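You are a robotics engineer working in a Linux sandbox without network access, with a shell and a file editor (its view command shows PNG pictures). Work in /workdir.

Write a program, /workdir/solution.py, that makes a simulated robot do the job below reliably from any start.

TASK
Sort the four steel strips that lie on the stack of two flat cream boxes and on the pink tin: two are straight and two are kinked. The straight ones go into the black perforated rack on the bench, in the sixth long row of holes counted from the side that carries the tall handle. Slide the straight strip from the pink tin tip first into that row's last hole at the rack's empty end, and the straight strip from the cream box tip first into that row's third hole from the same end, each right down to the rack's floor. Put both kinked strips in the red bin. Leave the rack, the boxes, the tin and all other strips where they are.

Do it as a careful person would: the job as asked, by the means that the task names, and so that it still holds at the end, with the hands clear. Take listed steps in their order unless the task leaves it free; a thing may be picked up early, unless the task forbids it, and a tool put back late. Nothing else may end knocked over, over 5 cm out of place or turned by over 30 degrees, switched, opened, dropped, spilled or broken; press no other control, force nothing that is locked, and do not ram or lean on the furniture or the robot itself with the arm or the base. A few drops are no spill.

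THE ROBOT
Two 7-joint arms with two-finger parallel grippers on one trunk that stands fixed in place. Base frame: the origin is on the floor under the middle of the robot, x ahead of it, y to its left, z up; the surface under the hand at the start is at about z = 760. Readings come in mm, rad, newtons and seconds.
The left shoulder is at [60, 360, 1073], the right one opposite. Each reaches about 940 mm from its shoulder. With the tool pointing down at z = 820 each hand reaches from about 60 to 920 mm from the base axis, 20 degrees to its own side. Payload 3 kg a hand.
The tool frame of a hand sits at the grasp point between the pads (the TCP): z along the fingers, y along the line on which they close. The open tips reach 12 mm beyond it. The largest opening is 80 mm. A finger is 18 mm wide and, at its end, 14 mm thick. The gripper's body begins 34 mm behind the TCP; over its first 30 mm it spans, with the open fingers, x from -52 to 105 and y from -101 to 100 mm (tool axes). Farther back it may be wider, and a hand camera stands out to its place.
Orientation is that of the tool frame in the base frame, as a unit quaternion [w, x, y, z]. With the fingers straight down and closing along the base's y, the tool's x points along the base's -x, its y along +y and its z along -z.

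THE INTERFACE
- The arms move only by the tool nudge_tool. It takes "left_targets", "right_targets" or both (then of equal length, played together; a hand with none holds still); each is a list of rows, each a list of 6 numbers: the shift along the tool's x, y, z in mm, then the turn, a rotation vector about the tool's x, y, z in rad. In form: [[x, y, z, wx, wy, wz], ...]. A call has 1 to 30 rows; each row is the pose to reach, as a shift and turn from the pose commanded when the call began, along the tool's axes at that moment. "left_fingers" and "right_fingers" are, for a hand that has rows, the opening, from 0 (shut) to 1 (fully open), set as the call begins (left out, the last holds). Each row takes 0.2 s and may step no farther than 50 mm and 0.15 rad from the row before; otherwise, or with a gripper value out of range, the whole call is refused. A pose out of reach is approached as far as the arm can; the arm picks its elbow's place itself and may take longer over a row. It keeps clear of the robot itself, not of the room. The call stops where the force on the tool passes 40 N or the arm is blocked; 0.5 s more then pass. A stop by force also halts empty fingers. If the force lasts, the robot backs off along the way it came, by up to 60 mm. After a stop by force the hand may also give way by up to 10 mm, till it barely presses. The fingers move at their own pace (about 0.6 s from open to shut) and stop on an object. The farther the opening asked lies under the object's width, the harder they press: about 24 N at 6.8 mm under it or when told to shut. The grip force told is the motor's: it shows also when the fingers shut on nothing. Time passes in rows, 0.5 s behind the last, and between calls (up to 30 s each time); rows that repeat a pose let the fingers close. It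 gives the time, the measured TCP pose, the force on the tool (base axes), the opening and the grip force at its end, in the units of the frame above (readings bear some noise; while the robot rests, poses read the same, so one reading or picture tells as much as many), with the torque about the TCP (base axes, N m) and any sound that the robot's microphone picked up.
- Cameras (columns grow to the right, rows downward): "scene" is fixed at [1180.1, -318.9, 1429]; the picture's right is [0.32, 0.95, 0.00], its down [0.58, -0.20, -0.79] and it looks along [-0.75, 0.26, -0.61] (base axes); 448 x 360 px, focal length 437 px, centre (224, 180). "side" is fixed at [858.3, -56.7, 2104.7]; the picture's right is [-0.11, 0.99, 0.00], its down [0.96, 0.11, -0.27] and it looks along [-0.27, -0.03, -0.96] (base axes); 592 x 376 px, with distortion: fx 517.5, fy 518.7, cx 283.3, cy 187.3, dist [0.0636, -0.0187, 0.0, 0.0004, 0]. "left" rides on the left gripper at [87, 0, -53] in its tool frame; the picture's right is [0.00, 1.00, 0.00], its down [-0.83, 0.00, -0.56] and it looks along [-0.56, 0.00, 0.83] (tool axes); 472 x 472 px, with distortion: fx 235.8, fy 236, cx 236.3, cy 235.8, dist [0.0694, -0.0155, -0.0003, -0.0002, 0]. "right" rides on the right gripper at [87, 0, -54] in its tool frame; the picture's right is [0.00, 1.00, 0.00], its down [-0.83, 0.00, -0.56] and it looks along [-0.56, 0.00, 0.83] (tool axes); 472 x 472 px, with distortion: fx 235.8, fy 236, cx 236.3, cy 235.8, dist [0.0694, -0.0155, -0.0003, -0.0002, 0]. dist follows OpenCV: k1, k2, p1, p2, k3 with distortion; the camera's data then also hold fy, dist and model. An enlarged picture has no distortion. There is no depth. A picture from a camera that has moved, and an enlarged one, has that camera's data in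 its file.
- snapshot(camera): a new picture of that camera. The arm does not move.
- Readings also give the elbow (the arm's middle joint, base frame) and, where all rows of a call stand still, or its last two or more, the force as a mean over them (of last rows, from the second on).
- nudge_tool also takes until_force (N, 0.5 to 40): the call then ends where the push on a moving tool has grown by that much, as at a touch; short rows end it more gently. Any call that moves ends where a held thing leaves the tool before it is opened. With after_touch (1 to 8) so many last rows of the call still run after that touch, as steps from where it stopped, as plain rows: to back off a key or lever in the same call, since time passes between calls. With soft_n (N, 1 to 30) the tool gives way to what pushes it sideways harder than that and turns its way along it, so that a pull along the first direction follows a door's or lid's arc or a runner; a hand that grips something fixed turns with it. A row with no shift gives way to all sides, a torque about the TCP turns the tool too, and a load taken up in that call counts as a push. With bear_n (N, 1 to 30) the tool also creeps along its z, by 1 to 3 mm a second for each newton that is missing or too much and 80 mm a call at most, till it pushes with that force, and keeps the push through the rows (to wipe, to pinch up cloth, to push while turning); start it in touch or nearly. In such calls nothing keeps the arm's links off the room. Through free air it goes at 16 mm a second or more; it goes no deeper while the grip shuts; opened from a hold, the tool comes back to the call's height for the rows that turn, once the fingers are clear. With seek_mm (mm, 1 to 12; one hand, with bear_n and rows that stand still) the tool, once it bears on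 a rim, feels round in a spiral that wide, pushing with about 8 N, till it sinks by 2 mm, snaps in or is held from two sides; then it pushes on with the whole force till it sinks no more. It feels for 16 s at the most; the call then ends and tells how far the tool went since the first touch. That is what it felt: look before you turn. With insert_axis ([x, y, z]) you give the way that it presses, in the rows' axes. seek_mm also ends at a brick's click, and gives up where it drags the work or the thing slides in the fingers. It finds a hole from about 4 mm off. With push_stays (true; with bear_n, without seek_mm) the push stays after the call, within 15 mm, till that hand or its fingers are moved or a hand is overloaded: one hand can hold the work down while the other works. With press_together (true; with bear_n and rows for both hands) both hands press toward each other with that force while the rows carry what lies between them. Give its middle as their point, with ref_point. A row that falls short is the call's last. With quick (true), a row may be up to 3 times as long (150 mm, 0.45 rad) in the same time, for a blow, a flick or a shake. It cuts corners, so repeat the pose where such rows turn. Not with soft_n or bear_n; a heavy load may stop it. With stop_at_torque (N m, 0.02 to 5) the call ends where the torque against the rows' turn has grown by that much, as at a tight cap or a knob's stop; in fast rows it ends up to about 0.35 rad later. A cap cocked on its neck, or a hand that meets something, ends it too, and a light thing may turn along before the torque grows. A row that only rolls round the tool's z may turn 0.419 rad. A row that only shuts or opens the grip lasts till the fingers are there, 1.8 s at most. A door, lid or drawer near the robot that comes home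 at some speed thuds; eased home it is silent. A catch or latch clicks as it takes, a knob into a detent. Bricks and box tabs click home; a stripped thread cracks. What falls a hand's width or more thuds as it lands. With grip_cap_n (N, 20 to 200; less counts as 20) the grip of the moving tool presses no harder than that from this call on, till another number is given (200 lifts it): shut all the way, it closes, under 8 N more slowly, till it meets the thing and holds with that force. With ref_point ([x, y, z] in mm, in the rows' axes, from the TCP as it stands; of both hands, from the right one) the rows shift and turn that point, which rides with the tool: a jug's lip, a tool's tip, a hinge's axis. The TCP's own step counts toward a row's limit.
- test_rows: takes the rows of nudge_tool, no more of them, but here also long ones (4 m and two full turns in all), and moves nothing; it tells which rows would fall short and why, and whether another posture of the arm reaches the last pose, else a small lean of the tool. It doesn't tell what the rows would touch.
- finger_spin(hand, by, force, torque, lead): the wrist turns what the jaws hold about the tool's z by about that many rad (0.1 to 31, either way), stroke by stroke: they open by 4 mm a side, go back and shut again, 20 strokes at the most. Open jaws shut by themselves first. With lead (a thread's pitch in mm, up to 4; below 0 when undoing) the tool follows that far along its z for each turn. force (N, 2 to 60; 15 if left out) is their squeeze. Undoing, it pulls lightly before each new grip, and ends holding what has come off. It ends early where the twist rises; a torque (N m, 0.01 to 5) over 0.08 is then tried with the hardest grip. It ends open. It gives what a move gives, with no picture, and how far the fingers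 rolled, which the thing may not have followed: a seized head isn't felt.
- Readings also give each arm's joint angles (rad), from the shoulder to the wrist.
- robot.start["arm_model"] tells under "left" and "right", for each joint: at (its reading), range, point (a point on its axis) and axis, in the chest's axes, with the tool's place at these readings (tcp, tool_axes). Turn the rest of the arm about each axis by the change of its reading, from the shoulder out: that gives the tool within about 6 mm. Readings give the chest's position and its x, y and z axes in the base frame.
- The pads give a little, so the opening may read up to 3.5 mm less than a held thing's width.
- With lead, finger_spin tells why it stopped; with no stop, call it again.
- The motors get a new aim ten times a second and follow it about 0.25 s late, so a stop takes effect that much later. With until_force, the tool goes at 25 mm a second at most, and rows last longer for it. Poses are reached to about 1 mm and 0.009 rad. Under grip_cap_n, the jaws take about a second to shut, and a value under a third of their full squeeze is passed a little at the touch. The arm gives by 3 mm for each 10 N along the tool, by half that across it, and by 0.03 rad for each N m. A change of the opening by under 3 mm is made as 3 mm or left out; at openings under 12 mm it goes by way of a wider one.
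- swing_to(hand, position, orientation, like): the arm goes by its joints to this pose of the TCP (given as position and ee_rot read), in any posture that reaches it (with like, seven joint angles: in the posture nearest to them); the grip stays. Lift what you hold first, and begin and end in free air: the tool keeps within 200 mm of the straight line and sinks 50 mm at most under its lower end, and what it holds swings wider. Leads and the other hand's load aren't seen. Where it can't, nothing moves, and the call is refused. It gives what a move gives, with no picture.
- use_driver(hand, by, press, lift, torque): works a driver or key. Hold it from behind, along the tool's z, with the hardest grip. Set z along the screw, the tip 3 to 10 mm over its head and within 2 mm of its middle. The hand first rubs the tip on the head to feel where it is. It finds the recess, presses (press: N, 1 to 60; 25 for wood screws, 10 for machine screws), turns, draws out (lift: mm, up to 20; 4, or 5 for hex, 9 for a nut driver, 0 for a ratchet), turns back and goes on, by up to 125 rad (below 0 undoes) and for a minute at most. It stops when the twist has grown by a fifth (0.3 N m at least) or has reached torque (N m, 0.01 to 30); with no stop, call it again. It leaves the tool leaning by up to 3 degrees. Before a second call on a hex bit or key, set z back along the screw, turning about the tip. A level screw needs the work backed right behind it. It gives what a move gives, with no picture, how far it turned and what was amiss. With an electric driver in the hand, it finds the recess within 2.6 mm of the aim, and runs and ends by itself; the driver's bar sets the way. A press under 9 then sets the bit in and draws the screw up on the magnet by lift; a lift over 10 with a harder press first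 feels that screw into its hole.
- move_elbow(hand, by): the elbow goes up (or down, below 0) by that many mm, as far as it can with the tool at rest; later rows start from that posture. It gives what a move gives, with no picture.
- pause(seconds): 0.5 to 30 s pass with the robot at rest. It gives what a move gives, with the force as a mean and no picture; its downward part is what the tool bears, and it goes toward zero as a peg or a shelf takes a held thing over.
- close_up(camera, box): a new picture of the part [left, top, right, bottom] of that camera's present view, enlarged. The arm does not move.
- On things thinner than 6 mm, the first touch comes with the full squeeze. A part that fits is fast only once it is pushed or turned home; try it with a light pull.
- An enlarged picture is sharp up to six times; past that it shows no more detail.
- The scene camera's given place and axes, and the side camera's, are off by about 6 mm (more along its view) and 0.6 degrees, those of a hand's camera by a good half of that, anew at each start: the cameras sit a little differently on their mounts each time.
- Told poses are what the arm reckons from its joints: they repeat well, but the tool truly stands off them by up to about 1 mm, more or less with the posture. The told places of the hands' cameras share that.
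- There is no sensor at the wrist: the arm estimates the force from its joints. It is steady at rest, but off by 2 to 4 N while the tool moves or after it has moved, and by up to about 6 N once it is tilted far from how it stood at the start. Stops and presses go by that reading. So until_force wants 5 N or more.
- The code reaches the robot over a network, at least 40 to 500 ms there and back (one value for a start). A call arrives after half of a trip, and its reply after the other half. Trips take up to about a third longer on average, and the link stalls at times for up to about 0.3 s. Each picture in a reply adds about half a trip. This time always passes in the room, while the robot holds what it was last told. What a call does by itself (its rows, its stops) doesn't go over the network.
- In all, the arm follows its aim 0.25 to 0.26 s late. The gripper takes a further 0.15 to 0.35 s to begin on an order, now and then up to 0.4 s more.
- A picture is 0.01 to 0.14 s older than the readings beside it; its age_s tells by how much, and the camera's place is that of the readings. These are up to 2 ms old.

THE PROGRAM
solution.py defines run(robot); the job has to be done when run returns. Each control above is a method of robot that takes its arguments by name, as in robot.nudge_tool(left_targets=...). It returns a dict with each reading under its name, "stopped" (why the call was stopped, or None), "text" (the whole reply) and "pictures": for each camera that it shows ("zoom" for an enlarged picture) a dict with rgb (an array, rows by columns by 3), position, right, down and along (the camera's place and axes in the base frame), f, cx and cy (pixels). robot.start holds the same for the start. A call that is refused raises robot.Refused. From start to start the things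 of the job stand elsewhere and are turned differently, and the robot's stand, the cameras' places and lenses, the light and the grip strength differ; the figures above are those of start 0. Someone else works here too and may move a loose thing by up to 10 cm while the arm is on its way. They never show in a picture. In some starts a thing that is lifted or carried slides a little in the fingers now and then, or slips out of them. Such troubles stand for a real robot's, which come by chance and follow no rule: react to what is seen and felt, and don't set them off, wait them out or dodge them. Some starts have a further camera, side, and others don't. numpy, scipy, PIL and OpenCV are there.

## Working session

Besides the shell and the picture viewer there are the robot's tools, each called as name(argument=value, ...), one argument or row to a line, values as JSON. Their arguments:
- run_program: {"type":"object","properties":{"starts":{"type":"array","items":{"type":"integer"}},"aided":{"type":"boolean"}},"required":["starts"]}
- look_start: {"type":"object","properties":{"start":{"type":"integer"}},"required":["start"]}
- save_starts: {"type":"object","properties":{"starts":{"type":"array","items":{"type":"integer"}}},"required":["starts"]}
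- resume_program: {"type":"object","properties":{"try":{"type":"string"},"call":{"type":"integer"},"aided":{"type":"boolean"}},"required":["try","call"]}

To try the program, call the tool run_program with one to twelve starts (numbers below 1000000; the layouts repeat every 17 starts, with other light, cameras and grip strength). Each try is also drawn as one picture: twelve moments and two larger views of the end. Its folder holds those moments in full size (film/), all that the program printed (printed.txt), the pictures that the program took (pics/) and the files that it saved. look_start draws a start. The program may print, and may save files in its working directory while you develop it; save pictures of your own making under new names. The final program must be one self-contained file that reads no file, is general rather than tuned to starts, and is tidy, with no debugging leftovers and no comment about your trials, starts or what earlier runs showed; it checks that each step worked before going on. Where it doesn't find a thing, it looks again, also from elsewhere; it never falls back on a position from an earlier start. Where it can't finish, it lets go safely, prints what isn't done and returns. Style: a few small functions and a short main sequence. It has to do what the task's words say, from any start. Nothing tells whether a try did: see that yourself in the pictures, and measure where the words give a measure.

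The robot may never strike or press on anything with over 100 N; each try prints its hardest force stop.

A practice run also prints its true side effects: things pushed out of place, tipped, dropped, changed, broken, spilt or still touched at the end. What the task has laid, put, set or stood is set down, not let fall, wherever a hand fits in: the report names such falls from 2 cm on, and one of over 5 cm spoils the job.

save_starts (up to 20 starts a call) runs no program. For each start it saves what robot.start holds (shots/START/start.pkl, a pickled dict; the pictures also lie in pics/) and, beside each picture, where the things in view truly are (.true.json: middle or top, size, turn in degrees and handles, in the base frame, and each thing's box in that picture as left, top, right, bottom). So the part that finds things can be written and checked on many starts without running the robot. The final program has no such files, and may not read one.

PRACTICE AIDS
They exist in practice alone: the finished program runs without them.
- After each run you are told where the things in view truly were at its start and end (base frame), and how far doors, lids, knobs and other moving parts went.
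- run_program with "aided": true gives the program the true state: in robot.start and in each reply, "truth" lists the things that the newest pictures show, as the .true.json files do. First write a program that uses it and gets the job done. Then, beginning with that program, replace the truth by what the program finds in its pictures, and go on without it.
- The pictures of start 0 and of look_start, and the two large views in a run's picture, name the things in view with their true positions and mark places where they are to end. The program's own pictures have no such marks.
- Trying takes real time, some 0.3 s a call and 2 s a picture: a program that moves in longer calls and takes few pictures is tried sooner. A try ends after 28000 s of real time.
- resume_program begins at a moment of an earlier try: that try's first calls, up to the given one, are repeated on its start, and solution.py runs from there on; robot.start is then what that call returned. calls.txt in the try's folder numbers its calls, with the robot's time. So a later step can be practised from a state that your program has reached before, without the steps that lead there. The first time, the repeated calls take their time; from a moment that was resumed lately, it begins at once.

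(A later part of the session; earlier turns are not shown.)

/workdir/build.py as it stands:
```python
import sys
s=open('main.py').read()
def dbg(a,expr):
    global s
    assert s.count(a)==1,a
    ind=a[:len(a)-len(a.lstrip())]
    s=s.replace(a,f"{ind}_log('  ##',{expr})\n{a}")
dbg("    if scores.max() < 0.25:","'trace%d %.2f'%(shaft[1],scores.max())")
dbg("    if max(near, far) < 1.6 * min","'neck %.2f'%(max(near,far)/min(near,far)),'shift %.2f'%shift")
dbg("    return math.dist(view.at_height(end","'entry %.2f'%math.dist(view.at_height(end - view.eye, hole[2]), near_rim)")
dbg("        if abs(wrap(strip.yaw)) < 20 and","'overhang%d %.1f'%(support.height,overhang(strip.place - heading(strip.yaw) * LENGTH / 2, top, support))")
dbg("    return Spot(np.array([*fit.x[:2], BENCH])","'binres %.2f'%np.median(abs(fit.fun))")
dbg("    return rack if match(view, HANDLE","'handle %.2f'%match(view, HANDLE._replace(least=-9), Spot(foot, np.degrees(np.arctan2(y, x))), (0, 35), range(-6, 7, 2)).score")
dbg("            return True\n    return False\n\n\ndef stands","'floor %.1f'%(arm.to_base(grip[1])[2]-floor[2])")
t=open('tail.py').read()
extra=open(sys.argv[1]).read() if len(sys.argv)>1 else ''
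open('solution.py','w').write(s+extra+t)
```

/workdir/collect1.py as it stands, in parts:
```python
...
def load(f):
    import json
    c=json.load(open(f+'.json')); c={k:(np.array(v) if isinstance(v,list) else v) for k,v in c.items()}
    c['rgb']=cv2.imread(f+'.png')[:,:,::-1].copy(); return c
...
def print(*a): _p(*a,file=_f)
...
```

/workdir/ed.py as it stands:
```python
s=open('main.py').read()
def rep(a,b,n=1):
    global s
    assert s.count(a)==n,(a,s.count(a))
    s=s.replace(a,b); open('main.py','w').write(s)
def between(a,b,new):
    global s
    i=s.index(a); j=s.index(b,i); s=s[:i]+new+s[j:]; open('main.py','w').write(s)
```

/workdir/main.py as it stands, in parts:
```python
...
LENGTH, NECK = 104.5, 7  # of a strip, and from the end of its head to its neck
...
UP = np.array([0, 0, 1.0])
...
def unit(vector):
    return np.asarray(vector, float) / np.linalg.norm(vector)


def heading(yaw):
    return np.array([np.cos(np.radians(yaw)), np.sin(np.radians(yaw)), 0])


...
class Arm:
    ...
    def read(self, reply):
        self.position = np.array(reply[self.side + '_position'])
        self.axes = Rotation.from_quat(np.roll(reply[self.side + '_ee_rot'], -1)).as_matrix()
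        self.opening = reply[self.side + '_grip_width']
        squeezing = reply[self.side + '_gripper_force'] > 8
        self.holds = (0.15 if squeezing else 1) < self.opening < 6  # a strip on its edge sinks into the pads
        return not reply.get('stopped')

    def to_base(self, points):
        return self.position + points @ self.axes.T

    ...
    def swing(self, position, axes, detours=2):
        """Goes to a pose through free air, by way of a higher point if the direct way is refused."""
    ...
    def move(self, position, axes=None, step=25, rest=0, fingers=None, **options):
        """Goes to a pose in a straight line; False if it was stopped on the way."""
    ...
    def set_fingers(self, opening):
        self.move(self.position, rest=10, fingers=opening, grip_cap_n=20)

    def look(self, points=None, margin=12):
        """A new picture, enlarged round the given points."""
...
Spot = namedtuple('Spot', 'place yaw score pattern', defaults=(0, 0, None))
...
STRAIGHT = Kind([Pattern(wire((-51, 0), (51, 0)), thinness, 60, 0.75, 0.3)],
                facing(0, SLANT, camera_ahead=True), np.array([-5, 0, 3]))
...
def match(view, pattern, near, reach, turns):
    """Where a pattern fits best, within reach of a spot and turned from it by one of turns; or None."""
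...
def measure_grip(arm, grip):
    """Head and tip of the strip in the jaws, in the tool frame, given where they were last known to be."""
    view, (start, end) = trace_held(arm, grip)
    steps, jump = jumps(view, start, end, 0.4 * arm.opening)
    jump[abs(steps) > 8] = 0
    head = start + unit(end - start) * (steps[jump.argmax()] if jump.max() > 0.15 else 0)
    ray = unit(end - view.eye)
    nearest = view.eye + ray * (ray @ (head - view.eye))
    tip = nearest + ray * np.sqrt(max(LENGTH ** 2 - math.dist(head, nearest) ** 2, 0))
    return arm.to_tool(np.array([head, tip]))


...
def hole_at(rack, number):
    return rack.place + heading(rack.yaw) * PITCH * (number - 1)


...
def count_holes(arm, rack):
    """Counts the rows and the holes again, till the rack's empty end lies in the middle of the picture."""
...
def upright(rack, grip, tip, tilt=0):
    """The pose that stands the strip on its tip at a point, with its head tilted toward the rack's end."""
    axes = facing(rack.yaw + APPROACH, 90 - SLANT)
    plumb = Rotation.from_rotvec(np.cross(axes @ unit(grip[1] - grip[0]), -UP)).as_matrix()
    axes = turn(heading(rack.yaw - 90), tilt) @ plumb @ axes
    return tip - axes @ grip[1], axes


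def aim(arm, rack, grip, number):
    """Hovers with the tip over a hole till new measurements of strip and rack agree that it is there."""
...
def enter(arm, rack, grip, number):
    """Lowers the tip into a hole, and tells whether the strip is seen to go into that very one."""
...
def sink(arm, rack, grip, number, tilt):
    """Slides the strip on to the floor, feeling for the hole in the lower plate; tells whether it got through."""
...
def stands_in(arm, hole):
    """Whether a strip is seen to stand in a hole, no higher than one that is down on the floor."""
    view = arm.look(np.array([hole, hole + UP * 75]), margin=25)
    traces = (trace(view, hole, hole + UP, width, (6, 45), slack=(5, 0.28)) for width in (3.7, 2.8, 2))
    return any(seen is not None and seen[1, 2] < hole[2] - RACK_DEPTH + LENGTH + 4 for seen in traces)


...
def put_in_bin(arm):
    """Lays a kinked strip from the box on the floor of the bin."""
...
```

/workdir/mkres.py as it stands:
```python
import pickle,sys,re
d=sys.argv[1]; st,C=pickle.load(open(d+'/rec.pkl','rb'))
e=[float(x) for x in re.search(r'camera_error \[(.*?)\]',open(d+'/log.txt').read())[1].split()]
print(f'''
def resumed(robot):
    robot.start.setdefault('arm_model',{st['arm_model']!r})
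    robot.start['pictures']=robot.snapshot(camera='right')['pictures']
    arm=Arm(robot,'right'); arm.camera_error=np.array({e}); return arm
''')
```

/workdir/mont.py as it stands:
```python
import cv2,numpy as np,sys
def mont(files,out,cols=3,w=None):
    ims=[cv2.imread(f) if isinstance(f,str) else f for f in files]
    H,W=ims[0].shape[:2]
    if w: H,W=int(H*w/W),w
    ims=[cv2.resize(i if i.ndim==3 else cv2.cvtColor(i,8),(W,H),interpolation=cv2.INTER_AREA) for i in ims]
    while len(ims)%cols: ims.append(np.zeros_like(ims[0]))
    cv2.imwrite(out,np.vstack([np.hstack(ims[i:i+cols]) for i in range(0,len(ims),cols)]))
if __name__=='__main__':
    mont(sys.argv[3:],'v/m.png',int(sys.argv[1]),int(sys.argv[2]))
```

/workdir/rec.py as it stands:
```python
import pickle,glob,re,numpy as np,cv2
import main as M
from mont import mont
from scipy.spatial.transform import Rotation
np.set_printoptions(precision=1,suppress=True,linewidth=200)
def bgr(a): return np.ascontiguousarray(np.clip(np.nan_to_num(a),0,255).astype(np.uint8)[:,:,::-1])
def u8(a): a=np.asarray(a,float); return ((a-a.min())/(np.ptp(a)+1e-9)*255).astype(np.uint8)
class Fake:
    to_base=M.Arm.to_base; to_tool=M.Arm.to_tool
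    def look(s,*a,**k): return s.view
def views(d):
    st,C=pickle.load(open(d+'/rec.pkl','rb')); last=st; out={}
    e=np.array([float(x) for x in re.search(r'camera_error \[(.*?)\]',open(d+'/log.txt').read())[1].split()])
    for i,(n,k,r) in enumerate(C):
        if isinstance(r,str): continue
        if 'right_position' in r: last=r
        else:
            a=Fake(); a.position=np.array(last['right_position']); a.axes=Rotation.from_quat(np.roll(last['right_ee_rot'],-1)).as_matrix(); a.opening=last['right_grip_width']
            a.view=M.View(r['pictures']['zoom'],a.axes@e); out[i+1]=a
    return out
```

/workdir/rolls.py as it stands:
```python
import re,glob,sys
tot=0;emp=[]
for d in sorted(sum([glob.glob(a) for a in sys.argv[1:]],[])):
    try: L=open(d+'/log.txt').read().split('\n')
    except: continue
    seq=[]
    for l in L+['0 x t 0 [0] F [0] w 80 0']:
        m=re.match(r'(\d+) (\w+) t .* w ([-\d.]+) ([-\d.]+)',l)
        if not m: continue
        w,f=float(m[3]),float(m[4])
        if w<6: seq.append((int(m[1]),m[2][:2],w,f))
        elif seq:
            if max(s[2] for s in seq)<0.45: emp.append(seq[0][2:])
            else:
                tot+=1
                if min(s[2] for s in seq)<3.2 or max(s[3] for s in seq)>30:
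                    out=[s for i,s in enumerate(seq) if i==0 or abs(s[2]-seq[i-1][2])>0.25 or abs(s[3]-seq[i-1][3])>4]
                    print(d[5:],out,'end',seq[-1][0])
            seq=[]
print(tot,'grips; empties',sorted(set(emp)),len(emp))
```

```bash
cd /workdir && python rolls.py 'runs/01[0-9]*' 'runs/02*'; sed -n 1,75p runs/025_start45678/log.txt | cut -c1-190
```

```text
010_start1001 [(75, 'nu', 3.1, 18.7), (76, 'nu', 3.4, 17.8), (78, 'sw', 3.1, 18.4)] end 84
011_start1003 [(75, 'nu', 3.1, 17.8)] end 84
011_start1005 [(46, 'nu', 3.4, 24.0), (49, 'sw', 1.2, 21.7)] end 62
011_start1006 [(75, 'nu', 3.2, 22.5)] end 84
011_start1007 [(72, 'nu', 3.5, 23.0), (73, 'nu', 3.2, 22.5), (77, 'sw', 1.2, 22.3)] end 81
011_start1008 [(90, 'nu', 3.4, 18.8)] end 99
011_start1011 [(46, 'nu', 3.5, 20.5), (49, 'sw', 3.2, 20.5)] end 62
011_start1011 [(75, 'nu', 3.5, 21.0), (78, 'sw', 3.2, 20.8), (80, 'sw', 1.2, 20.2)] end 84
011_start1011 [(96, 'nu', 3.5, 20.5), (99, 'sw', 1.2, 19.5)] end 105
011_start1012 [(16, 'nu', 3.5, 19.4), (28, 'nu', 3.2, 19.4), (33, 'nu', 1.4, 13.1)] end 33
011_start1012 [(46, 'nu', 3.5, 19.9), (49, 'sw', 3.2, 19.0), (58, 'nu', 1.4, 19.2)] end 59
011_start1012 [(72, 'nu', 3.5, 19.6), (75, 'sw', 3.2, 19.5), (80, 'nu', 1.1, 12.6), (81, 'nu', 1.1, 19.1)] end 81
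011_start1013 [(16, 'nu', 3.4, 22.7), (21, 'sw', 3.1, 21.4), (31, 'nu', 1.1, 22.0)] end 33
015_start1013 [(83, 'nu', 3.1, 22.6)] end 92
015_start1013 [(108, 'nu', 3.1, 17.6)] end 117
015_start1015 [(81, 'nu', 3.5, 22.0), (84, 'sw', 1.1, 12.9), (86, 'sw', 0.5, 42.0)] end 88
016_start1015 [(2, 'nu', 3.5, 22.0), (5, 'sw', 1.4, 13.7), (6, 'sw', 1.1, 20.2)] end 13
016_start1015 [(15, 'nu', 0.8, 42.0)] end 26
016_start1015 [(28, 'nu', 0.8, 42.1)] end 39
017_start1015 [(2, 'nu', 3.5, 13.5), (7, 'sw', 3.0, 41.8)] end 9
018_start1015 [(3, 'nu', 0.8, 42.6), (4, 'nu', 0.5, 42.0), (6, 'nu', 0.8, 42.0)] end 6
019_start1015 [(49, 'nu', 3.5, 22.2), (52, 'sw', 3.2, 22.0)] end 66
019_start1015 [(92, 'nu', 0.8, 0.2)] end 93
019_start1015 [(109, 'nu', 3.2, 22.3)] end 118
019_start1015 [(120, 'nu', 0.5, 0.0)] end 121
019_start1018 [(103, 'nu', 3.4, 23.6), (105, 'nu', 3.1, 23.8), (111, 'nu', 1.1, 24.1)] end 112
019_start1020 [(109, 'nu', 3.1, 21.2)] end 118
019_start1022 [(117, 'nu', 0.6, 0.1)] end 118
019_start1023 [(49, 'nu', 3.4, 19.7), (52, 'sw', 3.1, 18.4), (66, 'nu', 1.3, 18.8)] end 66
019_start1024 [(84, 'nu', 3.2, 21.6)] end 93
019_start1026 [(109, 'nu', 3.1, 23.2)] end 118
019_start1028 [(18, 'nu', 3.3, 26.4), (21, 'sw', 1.2, 25.8)] end 35
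020_start1013 [(16, 'nu', 2.8, 23.2)] end 19
020_start1013 [(32, 'nu', 3.1, 22.9), (34, 'nu', 0.0, 33.3)] end 35
020_start1013 [(108, 'nu', 2.8, 22.8), (112, 'nu', 0.0, 33.0)] end 113
020_start1013 [(126, 'nu', 3.1, 20.1)] end 145
020_start1013 [(162, 'nu', 3.1, 23.2)] end 167
020_start1013 [(180, 'nu', 3.1, 22.2)] end 189
020_start1013 [(191, 'nu', 0.6, 0.0)] end 192
020_start1013 [(205, 'nu', 3.4, 17.5), (213, 'nu', 1.1, 21.7), (214, 'nu', 1.4, 22.5)] end 214
020_start1016 [(16, 'nu', 2.8, 20.6)] end 19
020_start1016 [(32, 'nu', 3.1, 20.7)] end 35
020_start1016 [(108, 'nu', 2.8, 20.3)] end 113
020_start1016 [(157, 'nu', 3.1, 21.4)] end 162
020_start1016 [(175, 'nu', 3.1, 20.4), (178, 'sw', 0.0, 0.8), (179, 'nu', 0.0, 30.5)] end 179
020_start1016 [(191, 'nu', 3.4, 20.5), (196, 'sw', 1.3, 19.8)] end 200
021_start1013 [(16, 'nu', 0.6, 42.9)] end 19
021_start1013 [(32, 'nu', 3.1, 22.4)] end 35
021_start1013 [(153, 'nu', 3.1, 23.6)] end 158
021_start1013 [(172, 'nu', 3.4, 20.0), (175, 'sw', 3.1, 19.5)] end 181
021_start1013 [(183, 'nu', 0.8, 0.1)] end 184
021_start1013 [(200, 'nu', 3.4, 22.8), (203, 'sw', 3.1, 22.3)] end 209
021_start1016 [(16, 'nu', 2.8, 20.2)] end 19
021_start1016 [(32, 'nu', 3.1, 20.7)] end 35
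021_start1016 [(104, 'nu', 2.8, 21.0), (105, 'nu', 1.1, 19.3)] end 109
021_start1016 [(149, 'nu', 3.1, 20.8)] end 154
022_start1016 [(16, 'nu', 2.8, 20.6), (18, 'nu', 0.0, 31.4)] end 19
022_start1016 [(32, 'nu', 3.1, 20.5)] end 35
022_start1016 [(88, 'nu', 2.8, 20.9), (90, 'nu', 0.0, 30.6)] end 93
022_start1016 [(108, 'nu', 2.8, 20.9), (112, 'nu', 0.4, 40.2)] end 113
022_start1016 [(160, 'nu', 3.1, 21.2)] end 161
022_start1016 [(168, 'nu', 3.1, 21.2)] end 169
022_start1016 [(201, 'nu', 3.4, 20.8), (206, 'sw', 1.3, 19.7)] end 210
022_start1019 [(16, 'nu', 2.9, 20.4)] end 19
022_start1019 [(32, 'nu', 3.0, 20.6), (34, 'nu', 1.1, 19.6)] end 35
022_start1019 [(85, 'nu', 2.9, 20.6)] end 90
022_start1019 [(134, 'nu', 3.0, 20.7)] end 139
022_start1019 [(153, 'nu', 3.4, 20.4), (156, 'sw', 1.1, 19.2)] end 162
022_start1021 [(16, 'nu', 2.6, 25.1), (18, 'nu', 0.0, 18.4)] end 19
022_start1021 [(32, 'nu', 3.0, 25.2)] end 35
022_start1021 [(84, 'nu', 3.0, 20.3)] end 85
022_start1021 [(124, 'nu', 3.0, 25.1)] end 125
022_start1021 [(132, 'nu', 3.0, 24.7)] end 133
024_start1015 [(2, 'sw', 0.3, 42.2)] end 26
025_start123456 [(18, 'nu', 3.4, 22.7), (21, 'sw', 3.1, 22.3)] end 32
025_start123456 [(49, 'nu', 3.4, 22.5), (52, 'sw', 0.7, 44.0)] end 66
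025_start123456 [(106, 'nu', 3.4, 23.1), (115, 'nu', 3.1, 22.5)] end 115
025_start20001 [(49, 'nu', 3.3, 24.8), (52, 'sw', 1.1, 22.5)] end 66
025_start45678 [(18, 'nu', 3.5, 22.0), (21, 'sw', 0.3, 42.0)] end 91
025_start45678 [(131, 'nu', 3.5, 17.1), (134, 'sw', 3.1, 21.5)] end 148
025_start456789 [(18, 'nu', 3.4, 19.0), (31, 'nu', 1.4, 13.8), (32, 'nu', 1.1, 25.8)] end 32
025_start456789 [(81, 'nu', 3.4, 20.6), (90, 'nu', 1.3, 26.1)] end 90
025_start52011 [(55, 'nu', 3.5, 18.6), (61, 'nu', 3.1, 18.1)] end 72
025_start52011 [(87, 'nu', 3.5, 19.8), (94, 'nu', 1.2, 18.7)] end 96
025_start52011 [(112, 'nu', 3.5, 19.0), (117, 'sw', 3.1, 18.9)] end 121
025_start81234 [(84, 'nu', 3.1, 20.8)] end 93
244 grips; empties [(0.0, 0.0), (0.0, 0.1), (0.0, 0.2), (0.0, 0.4), (0.0, 0.9), (0.0, 1.2), (0.0, 1.6), (0.0, 2.0), (0.0, 2.8), (0.0, 3.1), (0.0, 6.2), (0.0, 9.1), (0.0, 9.9), (0.0, 10.3), (0.0, 10.4), (0.0, 10.5), (0.0, 11.1), (0.0, 11.2), (0.0, 11.7), (0.0, 12.0), (0.0, 12.9), (0.0, 13.5), (0.0, 14.0), (0.0, 14.3), (0.0, 14.5), (0.0, 14.8), (0.0, 14.9), (0.0, 15.0), (0.0, 15.3), (0.0, 15.4), (0.0, 15.5), (0.0, 15.8), (0.0, 16.0), (0.0, 17.6), (0.0, 17.7), (0.0, 19.4), (0.0, 19.9), (0.0, 20.1), (0.0, 20.2), (0.0, 21.2), (0.0, 23.0), (0.0, 23.9), (0.0, 24.8), (0.0, 25.2), (0.0, 25.5), (0.0, 25.9), (0.0, 30.4), (0.0, 32.0), (0.0, 32.7), (0.0, 32.8), (0.0, 33.0), (0.0, 33.4), (0.0, 34.2), (0.0, 34.4), (0.3, 0.0), (0.4, 0.0)] 73
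1 nudge_tool t 2.7 [630.4, -225.7, 1112.6] F [-0.9, -1.7, 1.7] w 80.1 0.1  
2 swing_to t 5.6 [430.3, 129.0, 1180.2] F [-1.0, -0.9, 1.6] w 80.1 0.0  
3 close_up
  >> find_top Spot([512.3 231.3 856. ] yaw 0.0 score 1.04)
4 swing_to t 10.7 [547.0, 206.0, 916.1] F [-0.5, -1.4, 1.2] w 80.1 0.1  
5 close_up
  >> camera_error [ 2.1 -0.2 -2.7]
6 swing_to t 14.7 [599.5, 60.3, 1179.7] F [0.7, 0.5, 0.4] w 80.1 0.1  
7 close_up
  ## handle 0.62
  >> find_rack Spot([766.6 -27.1 830. ] yaw 92.0 score 0.86)
8 swing_to t 24.6 [431.6, 129.3, 1179.6] F [-1.4, 0.6, 0.3] w 80.1 0.1  
9 close_up
  >> find_top Spot([520.6   3.5 876. ] yaw -6.0 score 0.71)
10 close_up
11 swing_to t 30.0 [482.7, -7.3, 927.4] F [-0.4, -1.1, 0.5] w 80.1 0.0  
12 close_up
  ## neck 12.16 shift 0.75
  >> examine Spot([515.7  -8.9 877.5] yaw 360.0 score 0.55)
  ## overhang876 15.5
  >> ready_strip Spot([515.7  -8.9 877.5] yaw 360.0 score 0.55)
13 nudge_tool t 32.5 [464.8, -9.0, 918.6] F [-1.0, 0.5, 1.9] w 80.1 0.1  
14 close_up
  ## neck 15.55 shift 0.25
  >> examine Spot([515.9  -9.7 877.5] yaw 360.0 score 0.57)
15 nudge_tool t 39.4 [464.8, -9.0, 918.6] F [-0.9, 0.4, 2.0] w 20.3 0.1  
16 nudge_tool t 40.3 [465.2, -9.0, 902.9] F [-2.4, 0.7, 1.4] w 20.3 0.1  
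17 nudge_tool t 41.8 [464.9, -10.4, 883.0] F [0.1, -2.0, 2.9] w 20.3 0.1  
18 nudge_tool t 45.9 [464.7, -10.6, 882.9] F [0.7, -1.2, 2.4] w 3.5 22.0  
19 nudge_tool t 47.4 [465.1, -9.6, 912.8] F [-1.8, -0.6, -0.1] w 3.5 22.1  
20 nudge_tool t 49.6 [465.7, -9.9, 1033.6] F [-0.5, -0.7, -0.2] w 3.5 22.1  
  >> pick [[-5.   0.   3. ] [71.4 -0.  74.3]]
21 swing_to t 53.4 [748.4, -35.9, 1019.7] F [-1.0, -0.1, 1.5] w 0.3 42.0  
22 close_up
  >> count_holes Spot([765.9 -27.1 830. ] yaw 92.0 score 0.85)
23 swing_to t 56.5 [760.8, -28.9, 1018.0] F [-1.7, -0.8, 0.9] w 0.3 41.8  
24 nudge_tool t 58.4 [761.4, -30.4, 945.4] F [-1.7, -0.9, 1.0] w 0.3 41.5  
25 close_up
  ## trace80 0.67
  >> measure_grip [[-9.8 -1.1 -1.4] [71.6  0.1 64.1]]
26 close_up
27 nudge_tool t 61.2 [760.7, -29.8, 938.4] F [-2.1, -1.1, 1.3] w 0.3 42.4  
28 close_up
  ## trace80 0.72
  >> measure_grip [[-12.9   0.5  -3.9] [ 75.3  -0.8  52.1]]
29 close_up
30 nudge_tool t 63.8 [762.9, -30.5, 933.8] F [-1.3, 0.0, 0.3] w 0.3 42.0  
31 close_up
  ## trace80 0.76
  >> measure_grip [[-12.9   0.7  -3.9] [ 74.2   0.3  53.9]]
32 close_up
33 nudge_tool t 66.5 [762.9, -30.0, 934.3] F [-1.3, -1.8, -1.8] w 0.3 42.0  
34 close_up
  ## trace80 0.70
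  >> measure_grip [[-9.6 -1.  -1.7] [73.  -0.5 62.3]]
35 close_up
  >> aim (Spot([766.2 -28.  830.5] yaw 92.0 score 0.62), [[-9.6 -1.  -1.7] [73.  -0.5 62.3]])
36 nudge_tool t 69.5 [762.4, -29.8, 929.7] F [-2.2, -0.7, 1.3] w 0.3 42.5  
37 nudge_tool t 72.0 [761.6, -28.8, 917.5] F [0.0, -1.2, 2.6] w 0.3 42.0  
38 close_up
  ## trace80 0.74
  ## entry 13.34
  >> enter False
39 nudge_tool t 73.9 [760.8, -28.8, 937.0] F [-2.0, -0.9, -1.8] w 0.3 41.6  
40 nudge_tool t 75.0 [762.4, -29.6, 938.8] F [-2.7, -1.0, -0.9] w 0.3 41.8  
41 close_up
  ## trace80 0.73
  >> measure_grip [[-12.9   0.8  -4.3] [ 73.9  -0.2  53.7]]
42 close_up
43 nudge_tool t 77.5 [762.8, -29.7, 934.7] F [-1.3, -1.0, 1.0] w 0.3 42.3  
44 close_up
  ## trace80 0.69
  >> measure_grip [[-9.  -0.9 -1.7] [66.2  0.3 70.8]]
45 close_up
46 nudge_tool t 80.7 [761.0, -30.1, 939.2] F [-2.5, -3.0, -0.8] w 0.3 41.7  
```

```bash
cd /workdir && cat > heads.py <<'E'
import re,glob,sys,numpy as np
np.set_printoptions(precision=1,suppress=True,linewidth=200)
R=[]
for d in sorted(sum([glob.glob(a) for a in sys.argv[1:]],[])):
    w=None;c=0
    for l in open(d+'/log.txt'):
        m=re.match(r'(\d+) (\w+) t .* w ([-\d.]+) ([-\d.]+)',l)
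        if m: w=float(m[3]);c=int(m[1])
        if '>> measure_grip' in l:
            v=np.array([float(x) for x in re.findall(r'-?\d+\.\d*',l)])
            R.append((d[5:],c,w,v))
N=np.array([r[3] for r in R if r[2]>2.5]); print(len(N),N.mean(0),N.std(0),N.min(0),N.max(0))
for r in R:
    if (r[2]<2.5 and '45678'!=r[0][9:]) or (r[2]>2.5 and np.linalg.norm(r[3][:3]-N.mean(0)[:3])>2.0): print(*r)
E
python heads.py 'runs/015*' 'runs/019*' 'runs/025*'; grep -h "## floor" runs/019*/log.txt runs/025*/log.txt | awk '{printf "%s ",$3}'
```

```text
99 [-5.   0.3  3.  72.   0.2 73.5] [0.5 0.6 0.4 1.  0.7 1.3] [-6.3 -1.3  1.8 69.6 -1.4 70.9] [-3.9  1.8  4.  73.9  2.1 76.7]
019_start1028 24 1.2 [-4.6  0.2  3.3 70.6  0.  75.8]
019_start1028 27 1.2 [-4.3  0.2  3.7 70.3 -0.2 76.9]
025_start123456 55 0.7 [-3.9  0.2  4.  70.4  0.3 77.5]
025_start123456 58 0.7 [-3.9  0.2  4.  70.2  0.3 77.7]
025_start20001 55 1.1 [-3.7  0.   4.2 71.   0.8 77.3]
025_start20001 58 1.1 [-3.5 -0.2  4.4 72.   0.3 76.6]
-0.9 -0.7 -1.0 -0.6 -0.2 -0.6 0.6 0.3 -0.4 -0.1 -0.5 -0.8 -0.3 -1.4 0.5 -0.3 0.3 0.3 0.0 0.1 0.1 0.8 -0.9 -0.5 -0.2 -1.4 0.5 -1.4 0.6 0.5 -0.2 -0.2 -0.1 -0.7 -0.8 -0.2 -0.6 0.2 -0.1 0.2 -0.1 0.4 -0.6 0.5 0.1 -0.2 0.7 
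```

```bash
cd /workdir && python - <<'E'
from ed import *
rep("""    head = start + unit(end - start) * (steps[jump.argmax()] if jump.max() > 0.15 else 0)
""","""    visible = arm.opening > 1 and jump.max() > 0.15  # pads that are all but shut hide the head
    head = start + unit(end - start) * (steps[jump.argmax()] if visible else 0)
""")
E
python mkres.py runs/025_start45678 > ex3.py
cat >> ex3.py <<'E'

def run(robot):
    arm=resumed(robot); grip=np.array([STRAIGHT.head, STRAIGHT.head + heading(0) @ STRAIGHT.axes * LENGTH])
    rack=count_holes(arm,Spot(np.array([767,-29,830.]),92))
    arm.swing(*upright(rack, grip, hole_at(rack, 1) + UP * 85))
    rack,grip=aim(arm,rack,grip,1)
    if enter(arm,rack,grip,1) and sink(arm,rack,grip,1,5):
        pts=np.array([hole_at(rack,1),hole_at(rack,1)+UP*75])
        arm.look(pts,margin=25)
        arm.set_fingers(0.3); arm.look(pts,margin=25)
        arm.move(arm.to_base(-20 * UP), step=15); arm.look(pts,margin=25)
        arm.move(arm.to_base(-40 * UP), step=15); stands_in(arm,hole_at(rack,1))
E
python build.py ex3.py
```

```text
(no output)
```

resume_program(
  try="025_start45678",
  call=21,
)

```text
start 45678: the program ran to its end; ended at 84 s after 23 calls; force stops 0; side effects: stray is still touched; picture: runs/026_start45678/film.png
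truly, at the start (base frame, mm): steel strip middle [517.0, -10.0, 877.0], turned 0.0 degrees; rack hole 48 in row 6 top [767.0, -29.0, 790.0], turned -88.0 degrees; steel strip middle [434.0, 245.0, 857.0], turned 0.0 degrees; rack hole 46 in row 6 top [766.0, -3.0, 790.0], turned -88.0 degrees; kinked reject strip middle [434.0, 95.0, 857.0], turned 0.0 degrees; red reject bin middle [581.0, -341.0, 822.0], turned 90.0 degrees; kinked reject strip middle [434.0, 165.0, 857.0], turned 0.0 degrees; flat packing box middle [510.0, 230.0, 832.0], turned -90.0 degrees; lid middle [520.0, 0.0, 867.0], turned -90.0 degrees; steel strip middle [736.0, -204.0, 761.0], turned 57.0 degrees; steel strip middle [745.0, -166.0, 761.0], turned 49.0 degrees; steel strip middle [759.0, -201.0, 761.0], turned 64.0 degrees; steel strip middle [750.0, -138.0, 761.0], turned 36.0 degrees; flat packing box middle [510.0, 230.0, 784.0], turned -90.0 degrees; steel strip middle [792.0, -196.0, 761.0], turned 70.0 degrees; tea tin middle [520.0, 0.0, 816.0], turned -90.0 degrees
truly, at the end (base frame, mm): steel strip middle [746.0, -53.0, 883.0], turned 63.0 degrees; rack hole 48 in row 6 top [764.0, -30.0, 790.0], turned -88.0 degrees; steel strip middle [434.0, 245.0, 857.0], turned 0.0 degrees; rack hole 46 in row 6 top [763.0, -4.0, 790.0], turned -88.0 degrees; kinked reject strip middle [434.0, 95.0, 857.0], turned 0.0 degrees; red reject bin middle [581.0, -341.0, 822.0], turned 90.0 degrees; kinked reject strip middle [434.0, 165.0, 857.0], turned 0.0 degrees; steel strip middle [750.0, -138.0, 761.0], turned 36.0 degrees; steel strip middle [745.0, -166.0, 761.0], turned 49.0 degrees; steel strip middle [840.0, -124.0, 761.0], turned 11.0 degrees; steel strip middle [736.0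, -204.0, 761.0], turned 57.0 degrees; steel strip middle [759.0, -201.0, 761.0], turned 64.0 degrees; lid middle [520.0, 0.0, 867.0], turned -90.0 degrees; steel strip middle [792.0, -196.0, 761.0], turned 70.0 degrees; steel strip middle [874.0, 20.0, 765.0], turned -96.0 degrees; steel strip middle [878.0, 27.0, 767.0], turned -99.0 degrees
```

```bash
cd /workdir && cut -c1-200 runs/026_start45678/log.txt; ls runs/026_start45678/pics | tail -8; python - <<'E'
import pickle
from rec import *
st,C=pickle.load(open('runs/026_start45678/rec.pkl','rb'))
ims=[bgr(r['pictures']['zoom']['rgb']) for n,k,r in C if n=='close_up'][-4:]
mont(ims,'o1.png',4,400)
E
```

```text
1 snapshot
2 swing_to t 54.8 [748.8, -38.3, 1019.8] F [-0.9, 1.3, 2.2] w 0.3 41.7  
3 close_up
  >> count_holes Spot([766.2 -28.3 832. ] yaw 92.0 score 0.85)
4 swing_to t 57.6 [761.3, -30.6, 1019.8] F [-2.5, -0.1, 0.0] w 0.3 41.7  
5 nudge_tool t 59.5 [761.3, -30.6, 947.4] F [-2.6, -0.8, 1.0] w 0.3 41.8  
6 close_up
  ## trace80 0.65
  >> measure_grip [[-5.   0.5  3. ] [71.4 -1.1 74.3]]
7 close_up
8 nudge_tool t 62.0 [761.5, -31.0, 945.1] F [-1.1, -0.8, 0.6] w 0.3 42.0  
9 close_up
  ## trace80 0.63
  >> measure_grip [[-5.   0.5  3. ] [71.2 -1.1 74.5]]
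10 close_up
  >> aim (Spot([766.2 -28.  830.5] yaw 92.0 score 0.70), [[-5.   0.5  3. ] [71.2 -1.1 74.5]])
11 nudge_tool t 65.2 [761.8, -31.5, 936.8] F [-1.6, -1.6, 1.9] w 0.3 42.0  
12 nudge_tool t 67.8 [761.5, -31.0, 923.4] F [-0.7, -1.3, 2.6] w 0.3 41.9  
13 close_up
  ## trace80 0.67
  ## entry 0.41
  >> enter True
14 nudge_tool t 72.1 [760.8, -30.5, 898.6] F [0.2, -0.8, 1.8] w 0.3 41.6  
15 nudge_tool t 74.1 [762.6, -38.8, 897.4] F [-1.8, -1.9, 0.1] w 0.3 42.4  
16 nudge_tool t 76.5 [761.6, -37.9, 893.9] F [-1.2, -1.0, 3.4] w 0.3 41.7 STOP stopped in row 8 (right hand): the force on the tool changed by as much as was asked; the commanded pose now l 
  ## floor 1.1
  >> sink True
17 close_up
18 nudge_tool t 80.1 [761.4, -37.5, 893.8] F [-1.6, -0.2, 1.9] w 24.1 0.1  
19 close_up
20 nudge_tool t 81.6 [749.5, -46.5, 907.2] F [-0.6, -1.0, 1.7] w 24.5 0.0  
21 close_up
22 nudge_tool t 83.2 [724.6, -62.7, 932.9] F [-0.4, -1.4, -0.1] w 24.5 0.1  
23 close_up
  ## trace45 0.50
  ## trace45 0.55
  ## trace45 0.65
  >> stands_in False
049_zoom.json
049_zoom.png
052_zoom.json
052_zoom.png
054_zoom.json
054_zoom.png
056_zoom.json
056_zoom.png
```

View /workdir/o1.png

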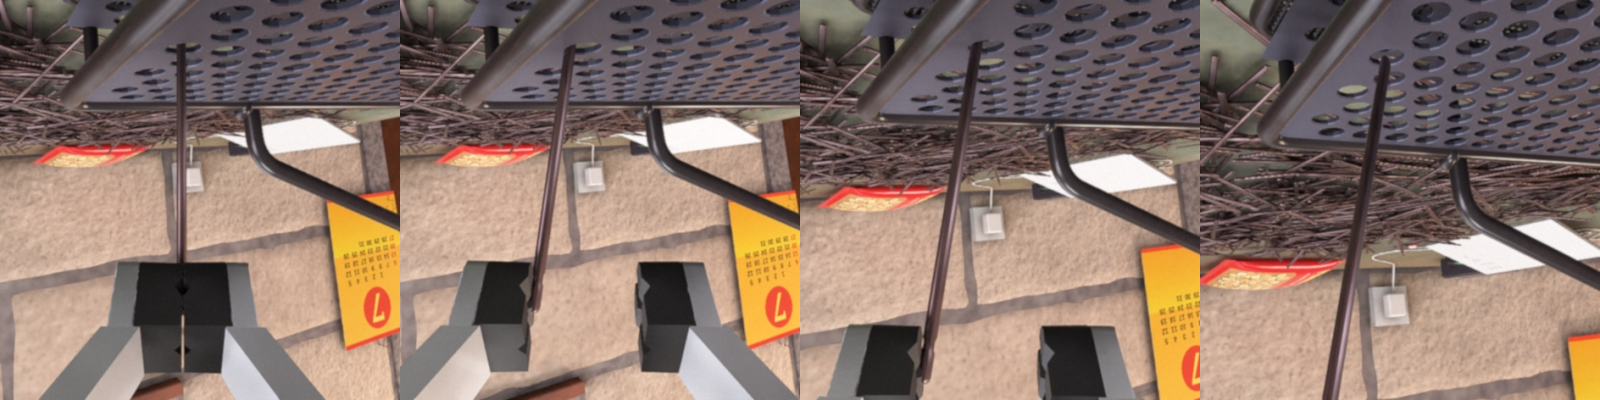

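```bash
cd /workdir && cat runs/026_start45678/calls.txt | tail -12 | cut -c1-100; python mkres.py runs/025_start45678 > ex4.py
cat >> ex4.py <<'E'

def run(robot):
    arm=resumed(robot)
    hole=np.array([766.2,-28,830.5])
    def z(): arm.look(arm.to_base(np.array([[0,-22,0],[0,22,0.]])),margin=10)
    arm.set_fingers(0.3); z()
    for k in range(3):
        arm.move(arm.position-UP*6,step=2,until_force=15); z()
    arm.set_fingers(0); z()
    arm.set_fingers(0.3); z()
    arm.move(arm.to_base(-60 * UP), step=15); stands_in(arm,hole)
E
python build.py ex4.py
```

```text
33 67.8 s nudge_tool
34 67.9 s close_up
35 72.1 s nudge_tool
36 74.1 s nudge_tool
37 76.5 s nudge_tool
38 76.6 s close_up
39 80.1 s nudge_tool
40 80.3 s close_up
41 81.6 s nudge_tool
42 81.8 s close_up
43 83.2 s nudge_tool
44 83.4 s close_up
```

resume_program(
  try="026_start45678",
  call=37,
)

```text
start 45678: the program ran to its end; ended at 96 s after 15 calls; force stops 0; side effects: none; picture: runs/027_start45678/film.png
truly, at the start (base frame, mm): steel strip middle [517.0, -10.0, 877.0], turned 0.0 degrees; rack hole 48 in row 6 top [767.0, -29.0, 790.0], turned -88.0 degrees; steel strip middle [434.0, 245.0, 857.0], turned 0.0 degrees; rack hole 46 in row 6 top [766.0, -3.0, 790.0], turned -88.0 degrees; kinked reject strip middle [434.0, 95.0, 857.0], turned 0.0 degrees; red reject bin middle [581.0, -341.0, 822.0], turned 90.0 degrees; kinked reject strip middle [434.0, 165.0, 857.0], turned 0.0 degrees; flat packing box middle [510.0, 230.0, 832.0], turned -90.0 degrees; lid middle [520.0, 0.0, 867.0], turned -90.0 degrees; steel strip middle [736.0, -204.0, 761.0], turned 57.0 degrees; steel strip middle [745.0, -166.0, 761.0], turned 49.0 degrees; steel strip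 middle [759.0, -201.0, 761.0], turned 64.0 degrees; steel strip middle [750.0, -138.0, 761.0], turned 36.0 degrees; flat packing box middle [510.0, 230.0, 784.0], turned -90.0 degrees; steel strip middle [792.0, -196.0, 761.0], turned 70.0 degrees; tea tin middle [520.0, 0.0, 816.0], turned -90.0 degrees
truly, at the end (base frame, mm): steel strip middle [771.0, -34.0, 841.0], turned 119.0 degrees; rack hole 48 in row 6 top [767.0, -29.0, 790.0], turned -88.0 degrees; steel strip middle [434.0, 245.0, 857.0], turned 0.0 degrees; rack hole 46 in row 6 top [766.0, -3.0, 790.0], turned -88.0 degrees; kinked reject strip middle [434.0, 95.0, 857.0], turned 0.0 degrees; red reject bin middle [581.0, -341.0, 822.0], turned 90.0 degrees; kinked reject strip middle [434.0, 165.0, 857.0], turned 0.0 degrees; steel strip middle [750.0, -138.0, 761.0], turned 36.0 degrees; steel strip middle [745.0, -166.0, 761.0], turned 49.0 degrees; steel strip middle [840.0, -124.0, 761.0], turned 11.0 degrees; steel strip middle [736.0, -204.0, 761.0], turned 57.0 degrees; steel strip middle [759.0, -201.0, 761.0], turned 64.0 degrees; steel strip middle [792.0, -196.0, 761.0], turned 70.0 degrees; lid middle [520.0, 0.0, 867.0], turned -90.0 degrees; steel strip middle [874.0, 20.0, 765.0], turned -96.0 degrees; steel strip middle [878.0, 27.0, 767.0], turned -99.0 degrees
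```

```bash
cd /workdir && cat > show.py <<'E'
import pickle,sys,glob
from rec import *
d=sorted(glob.glob('runs/*'))[-1] if len(sys.argv)<4 else sys.argv[3]
print(d); print('\n'.join(l[:150] for l in open(d+'/log.txt').read().split('\n')))
st,C=pickle.load(open(d+'/rec.pkl','rb'))
ims=[bgr(r['pictures']['zoom']['rgb']) for n,k,r in C if n=='close_up'][-int(sys.argv[1]):]
mont(ims,'o1.png',int(sys.argv[2]),360)
E
python show.py 8 4
```

```text
runs/027_start45678
1 snapshot
2 nudge_tool t 80.3 [762.0, -37.8, 894.0] F [-1.4, -1.7, 2.1] w 24.1 0.1  
3 close_up
4 nudge_tool t 82.2 [762.2, -37.6, 887.9] F [-1.1, -2.0, 2.7] w 24.1 0.0  
5 close_up
6 nudge_tool t 84.1 [762.0, -37.6, 881.4] F [-1.1, -2.3, 1.4] w 24.1 0.0  
7 close_up
8 nudge_tool t 85.9 [762.0, -37.6, 876.1] F [-2.8, -2.2, 2.8] w 24.1 0.0  
9 close_up
10 nudge_tool t 90.3 [761.9, -37.5, 876.3] F [-2.9, -1.9, 3.3] w 1.0 41.8  
11 close_up
12 nudge_tool t 94.0 [761.8, -37.7, 875.8] F [-2.6, -0.6, 2.0] w 23.8 0.1  
13 close_up
14 nudge_tool t 95.8 [723.7, -62.6, 915.1] F [-1.6, -0.7, -0.3] w 23.8 0.0  
15 close_up
  ## trace45 0.21
  ## trace45 0.35
  >> stands_in True
```

View /workdir/o1.png

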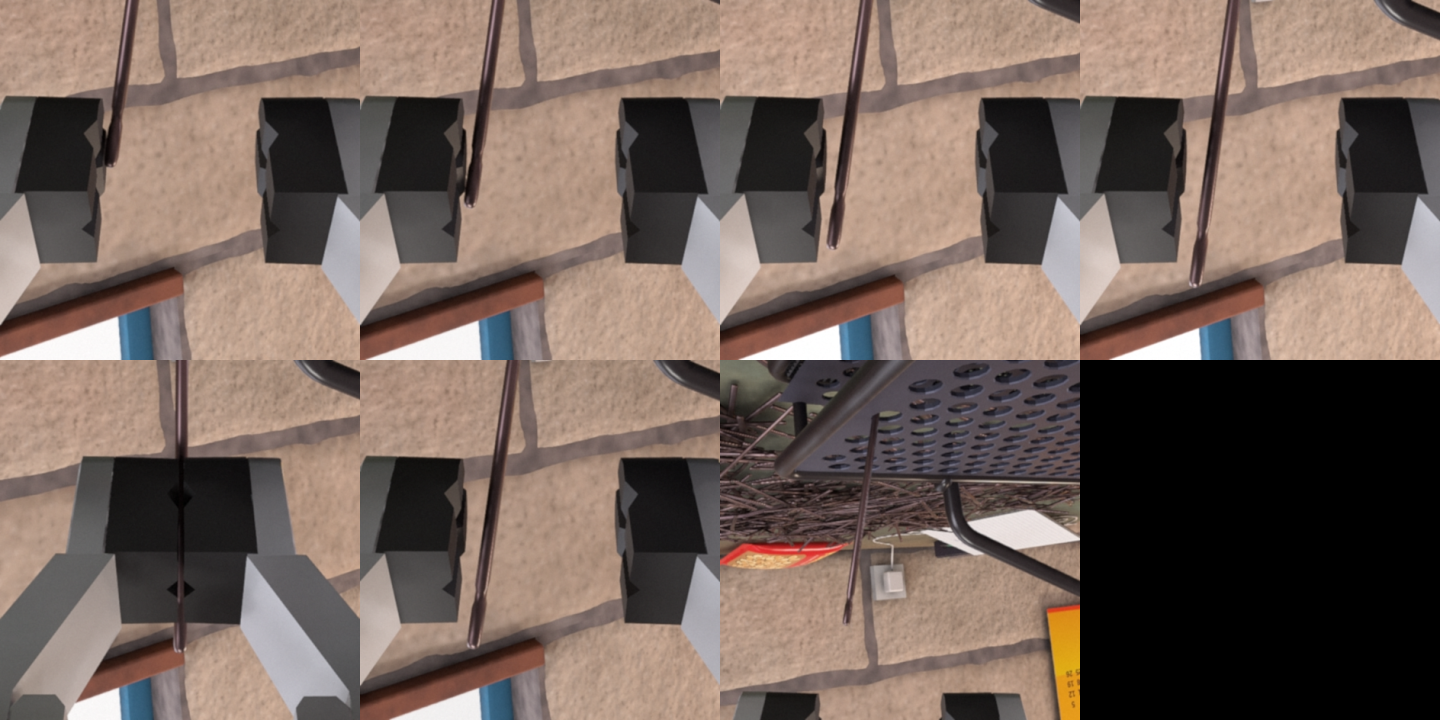

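```bash
cd /workdir && python - <<'E'
from ed import *
rep("""    arm.set_fingers(0.3)
    arm.move(arm.to_base(-60 * UP), step=15)
""","""    arm.set_fingers(0.3)
    arm.move(arm.position - UP * 14, step=3, until_force=8)  # wipes off a head that clings to a pad
    arm.move(arm.to_base(-60 * UP), step=15)
    arm.move(arm.position + UP * 14)
""")
E
grep -n "overhang" runs/0{15,19,25}*/log.txt | awk '{print $3,$4}' | sort -k1,1 -k2,2n | awk '{a[$1]=a[$1]" "$2} END{for(k in a) print k,a[k]}' | cut -c1-400
sed -n '/^79 /,/^92 /p' runs/015_start1015/log.txt | cut -c1-150; cat runs/018_start1015/log.txt | cut -c1-150
python mkres.py runs/015_start1015 > ex5.py
cat >> ex5.py <<'E'

def run(robot):
    arm=resumed(robot)
    globals()['pick']=lambda *a: None
    put_in_bin(arm)
E
python build.py ex5.py
```

```text
overhang856  11.5 13.2 13.8 15.0 15.2 15.8 15.8 15.8 15.8 15.8 16.0 16.5 16.5 16.5 16.5 16.5 17.0 17.2 17.2 17.2 17.2 17.2 17.2 17.5 18.0 18.0 18.0 18.0 18.0 18.0 18.0 18.0 18.0 18.0 18.0 18.0 18.2 18.5 18.8 18.8 18.8 18.8 18.8 18.8 18.8 18.8 18.8 18.8 19.0 19.0 19.2 19.2 19.2 19.2 19.5 19.5 19.5 19.5 19.5 19.5 19.5 19.5 19.5 19.5 19.5 19.5 19.5 19.5 19.5 19.5 19.5 20.2 20.2 20.2 20.2 20.2 20.2 20
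overhang876  3.9 7.6 8.3 8.3 11.2 11.5 11.5 11.6 11.8 12.2 12.7 12.8 12.9 13.0 13.0 13.1 13.2 13.4 13.6 13.8 13.8 14.2 14.3 14.5 15.0 15.5 15.7 15.8 16.2 16.4
79 nudge_tool t 145.6 [438.4, 125.2, 884.2] F [-0.8, -1.5, 0.2] w 20.0 0.0  
80 nudge_tool t 147.1 [438.4, 125.1, 864.5] F [-1.6, 0.3, 3.0] w 20.0 0.0  
81 nudge_tool t 150.1 [438.4, 125.0, 864.5] F [-1.2, -0.7, 3.5] w 3.5 22.0  
82 nudge_tool t 151.4 [438.1, 124.9, 894.2] F [1.0, -1.3, -1.2] w 3.5 22.1  
83 nudge_tool t 153.5 [438.2, 124.4, 1015.0] F [-0.1, -1.2, -0.8] w 3.5 22.1  
  >> pick [[  7.    0.    8. ] [-96.5   0.   -6.5]]
84 swing_to t 155.6 [539.6, -301.0, 1180.2] F [-1.1, -1.4, 0.2] w 1.1 12.9  
85 close_up
  ## binres 0.90
  >> find_bin Spot([ 644.7 -468.8  760. ] yaw 96.5 score 0.00)
86 swing_to t 158.8 [649.7, -506.6, 990.3] F [-0.5, -0.1, 1.6] w 0.5 42.0  
87 close_up
  ## binres 1.26
  >> find_bin Spot([ 645.5 -471.6  760. ] yaw 96.9 score 0.00)
  !! put_in_bin Failed('the strip slipped out of the hand')
88 nudge_tool t 160.1 [649.2, -506.7, 1010.0] F [0.3, -0.4, -1.6] w 0.5 41.4  
89 nudge_tool t 163.0 [649.3, -506.8, 1010.0] F [0.2, -0.4, -1.5] w 79.9 0.0  
  >> let_go None
90 swing_to t 166.9 [429.7, 130.2, 1180.9] F [-0.5, -3.3, -0.1] w 79.9 0.0  
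91 close_up
  >> find_top Spot([561.  179.3 856. ] yaw 0.0 score 0.95)
92 close_up
1 snapshot
2 close_up
  ## binres 1.19
  >> find_bin Spot([ 645.7 -471.3  760. ] yaw 96.8 score 0.00)
3 nudge_tool t 162.4 [650.4, -510.1, 950.1] F [-0.5, -0.4, 2.3] w 0.8 42.6  
4 nudge_tool t 168.0 [649.5, -509.5, 829.9] F [-1.1, 0.2, 2.5] w 0.5 42.0  
5 close_up
6 nudge_tool t 170.3 [650.7, -508.3, 805.3] F [-1.6, -0.6, 1.9] w 0.8 42.0  
7 close_up
8 nudge_tool t 172.8 [650.6, -508.4, 805.1] F [-1.4, -0.2, 0.4] w 20.0 0.1  
9 close_up
10 pause t 176.7 [650.6, -508.4, 805.1] F [-1.4, -0.2, 0.4] w 20.0 0.1  
11 close_up
12 nudge_tool t 180.2 [650.6, -508.4, 805.1] F [-1.5, -0.2, 0.4] w 0.0 0.1  
13 close_up
14 nudge_tool t 182.8 [650.6, -508.4, 805.1] F [-1.5, -0.3, 0.5] w 20.0 0.0  
15 close_up
16 pause t 186.8 [650.6, -508.4, 805.1] F [-1.6, -0.2, 0.5] w 20.0 0.1  
17 close_up
18 nudge_tool t 189.9 [650.6, -508.4, 805.1] F [-1.6, -0.2, 0.5] w 0.3 0.0  
19 close_up
20 nudge_tool t 192.4 [650.6, -508.4, 805.1] F [-1.5, -0.1, 0.5] w 20.2 0.1  
```

resume_program(
  try="015_start1015",
  call=86,
)

```text
start 1015: the program ran to its end; ended at 190 s after 13 calls; force stops 0; side effects: none; picture: runs/028_start1015/film.png
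truly, at the start (base frame, mm): steel strip middle [567.0, -60.0, 877.0], turned 0.0 degrees; rack hole 48 in row 6 top [817.0, -79.0, 790.0], turned -88.0 degrees; steel strip middle [484.0, 195.0, 857.0], turned 0.0 degrees; rack hole 46 in row 6 top [816.0, -53.0, 790.0], turned -88.0 degrees; kinked reject strip middle [484.0, 45.0, 857.0], turned 0.0 degrees; red reject bin middle [647.0, -472.0, 822.0], turned 97.0 degrees; kinked reject strip middle [484.0, 115.0, 857.0], turned 0.0 degrees; flat packing box middle [560.0, 180.0, 832.0], turned -90.0 degrees; lid middle [570.0, -50.0, 867.0], turned -90.0 degrees; perforated coating rack middle [796.0, 234.0, 1189.0], turned -88.0 degrees; flat packing box middle [560.0, 180.0, 784.0], turned -90.0 degrees; tea tin middle [570.0, -50.0, 816.0], turned -90.0 degrees
truly, at the end (base frame, mm): steel strip middle [817.0, -84.0, 841.0], turned 85.0 degrees; rack hole 48 in row 6 top [817.0, -79.0, 790.0], turned -88.0 degrees; steel strip middle [811.0, -56.0, 841.0], turned 27.0 degrees; rack hole 46 in row 6 top [816.0, -53.0, 790.0], turned -88.0 degrees; kinked reject strip middle [484.0, 45.0, 857.0], turned 0.0 degrees; red reject bin middle [647.0, -472.0, 823.0], turned 97.0 degrees; kinked reject strip middle [647.0, -466.0, 765.0], turned 89.0 degrees; steel strip middle [786.0, -254.0, 761.0], turned 57.0 degrees; steel strip middle [809.0, -251.0, 761.0], turned 64.0 degrees; steel strip middle [842.0, -246.0, 761.0], turned 70.0 degrees; steel strip middle [896.0, -294.0, 761.0], turned -8.0 degrees; steel strip middle [795.0, -216.0, 761.0], turned 49.0 degrees; steel strip middle [800.0, -188.0, 761.0], turned 36.0 degrees; steel strip middle [932.0, -275.0, 761.0], turned -22.0 degrees;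 steel strip middle [925.0, -236.0, 761.0], turned -6.0 degrees
```

```bash
cd /workdir && python show.py 2 2
```

```text
runs/028_start1015
1 snapshot
2 swing_to t 162.9 [540.5, -299.4, 1179.8] F [-1.4, -3.7, -1.2] w 1.1 20.9  
3 close_up
  ## binres 1.05
  >> find_bin Spot([ 644.9 -469.3  760. ] yaw 96.6 score 0.00)
4 swing_to t 166.2 [649.5, -506.3, 989.3] F [-1.9, 0.7, 1.2] w 1.1 19.0  
5 close_up
  ## binres 1.25
  >> find_bin Spot([ 645.6 -471.3  760. ] yaw 96.9 score 0.00)
6 nudge_tool t 168.3 [650.5, -509.8, 951.2] F [-0.6, 0.7, 1.4] w 1.1 19.3  
7 nudge_tool t 173.9 [649.5, -508.1, 830.0] F [-0.6, -1.7, 2.0] w 1.1 20.0  
8 nudge_tool t 176.0 [649.9, -509.2, 805.4] F [-0.5, -0.7, 2.1] w 1.1 20.6  
9 nudge_tool t 179.3 [650.0, -509.5, 804.3] F [-0.2, 0.2, 0.9] w 20.2 0.0  
10 nudge_tool t 183.7 [650.1, -509.4, 804.3] F [-0.3, 0.1, 0.9] w 0.8 0.1  
11 nudge_tool t 186.4 [650.6, -509.4, 985.4] F [-1.0, 1.3, 0.6] w 0.8 0.1  
12 nudge_tool t 190.1 [650.7, -509.0, 985.3] F [-0.2, 1.1, 1.4] w 79.9 0.1  
13 close_up
  >> put_in_bin None
```

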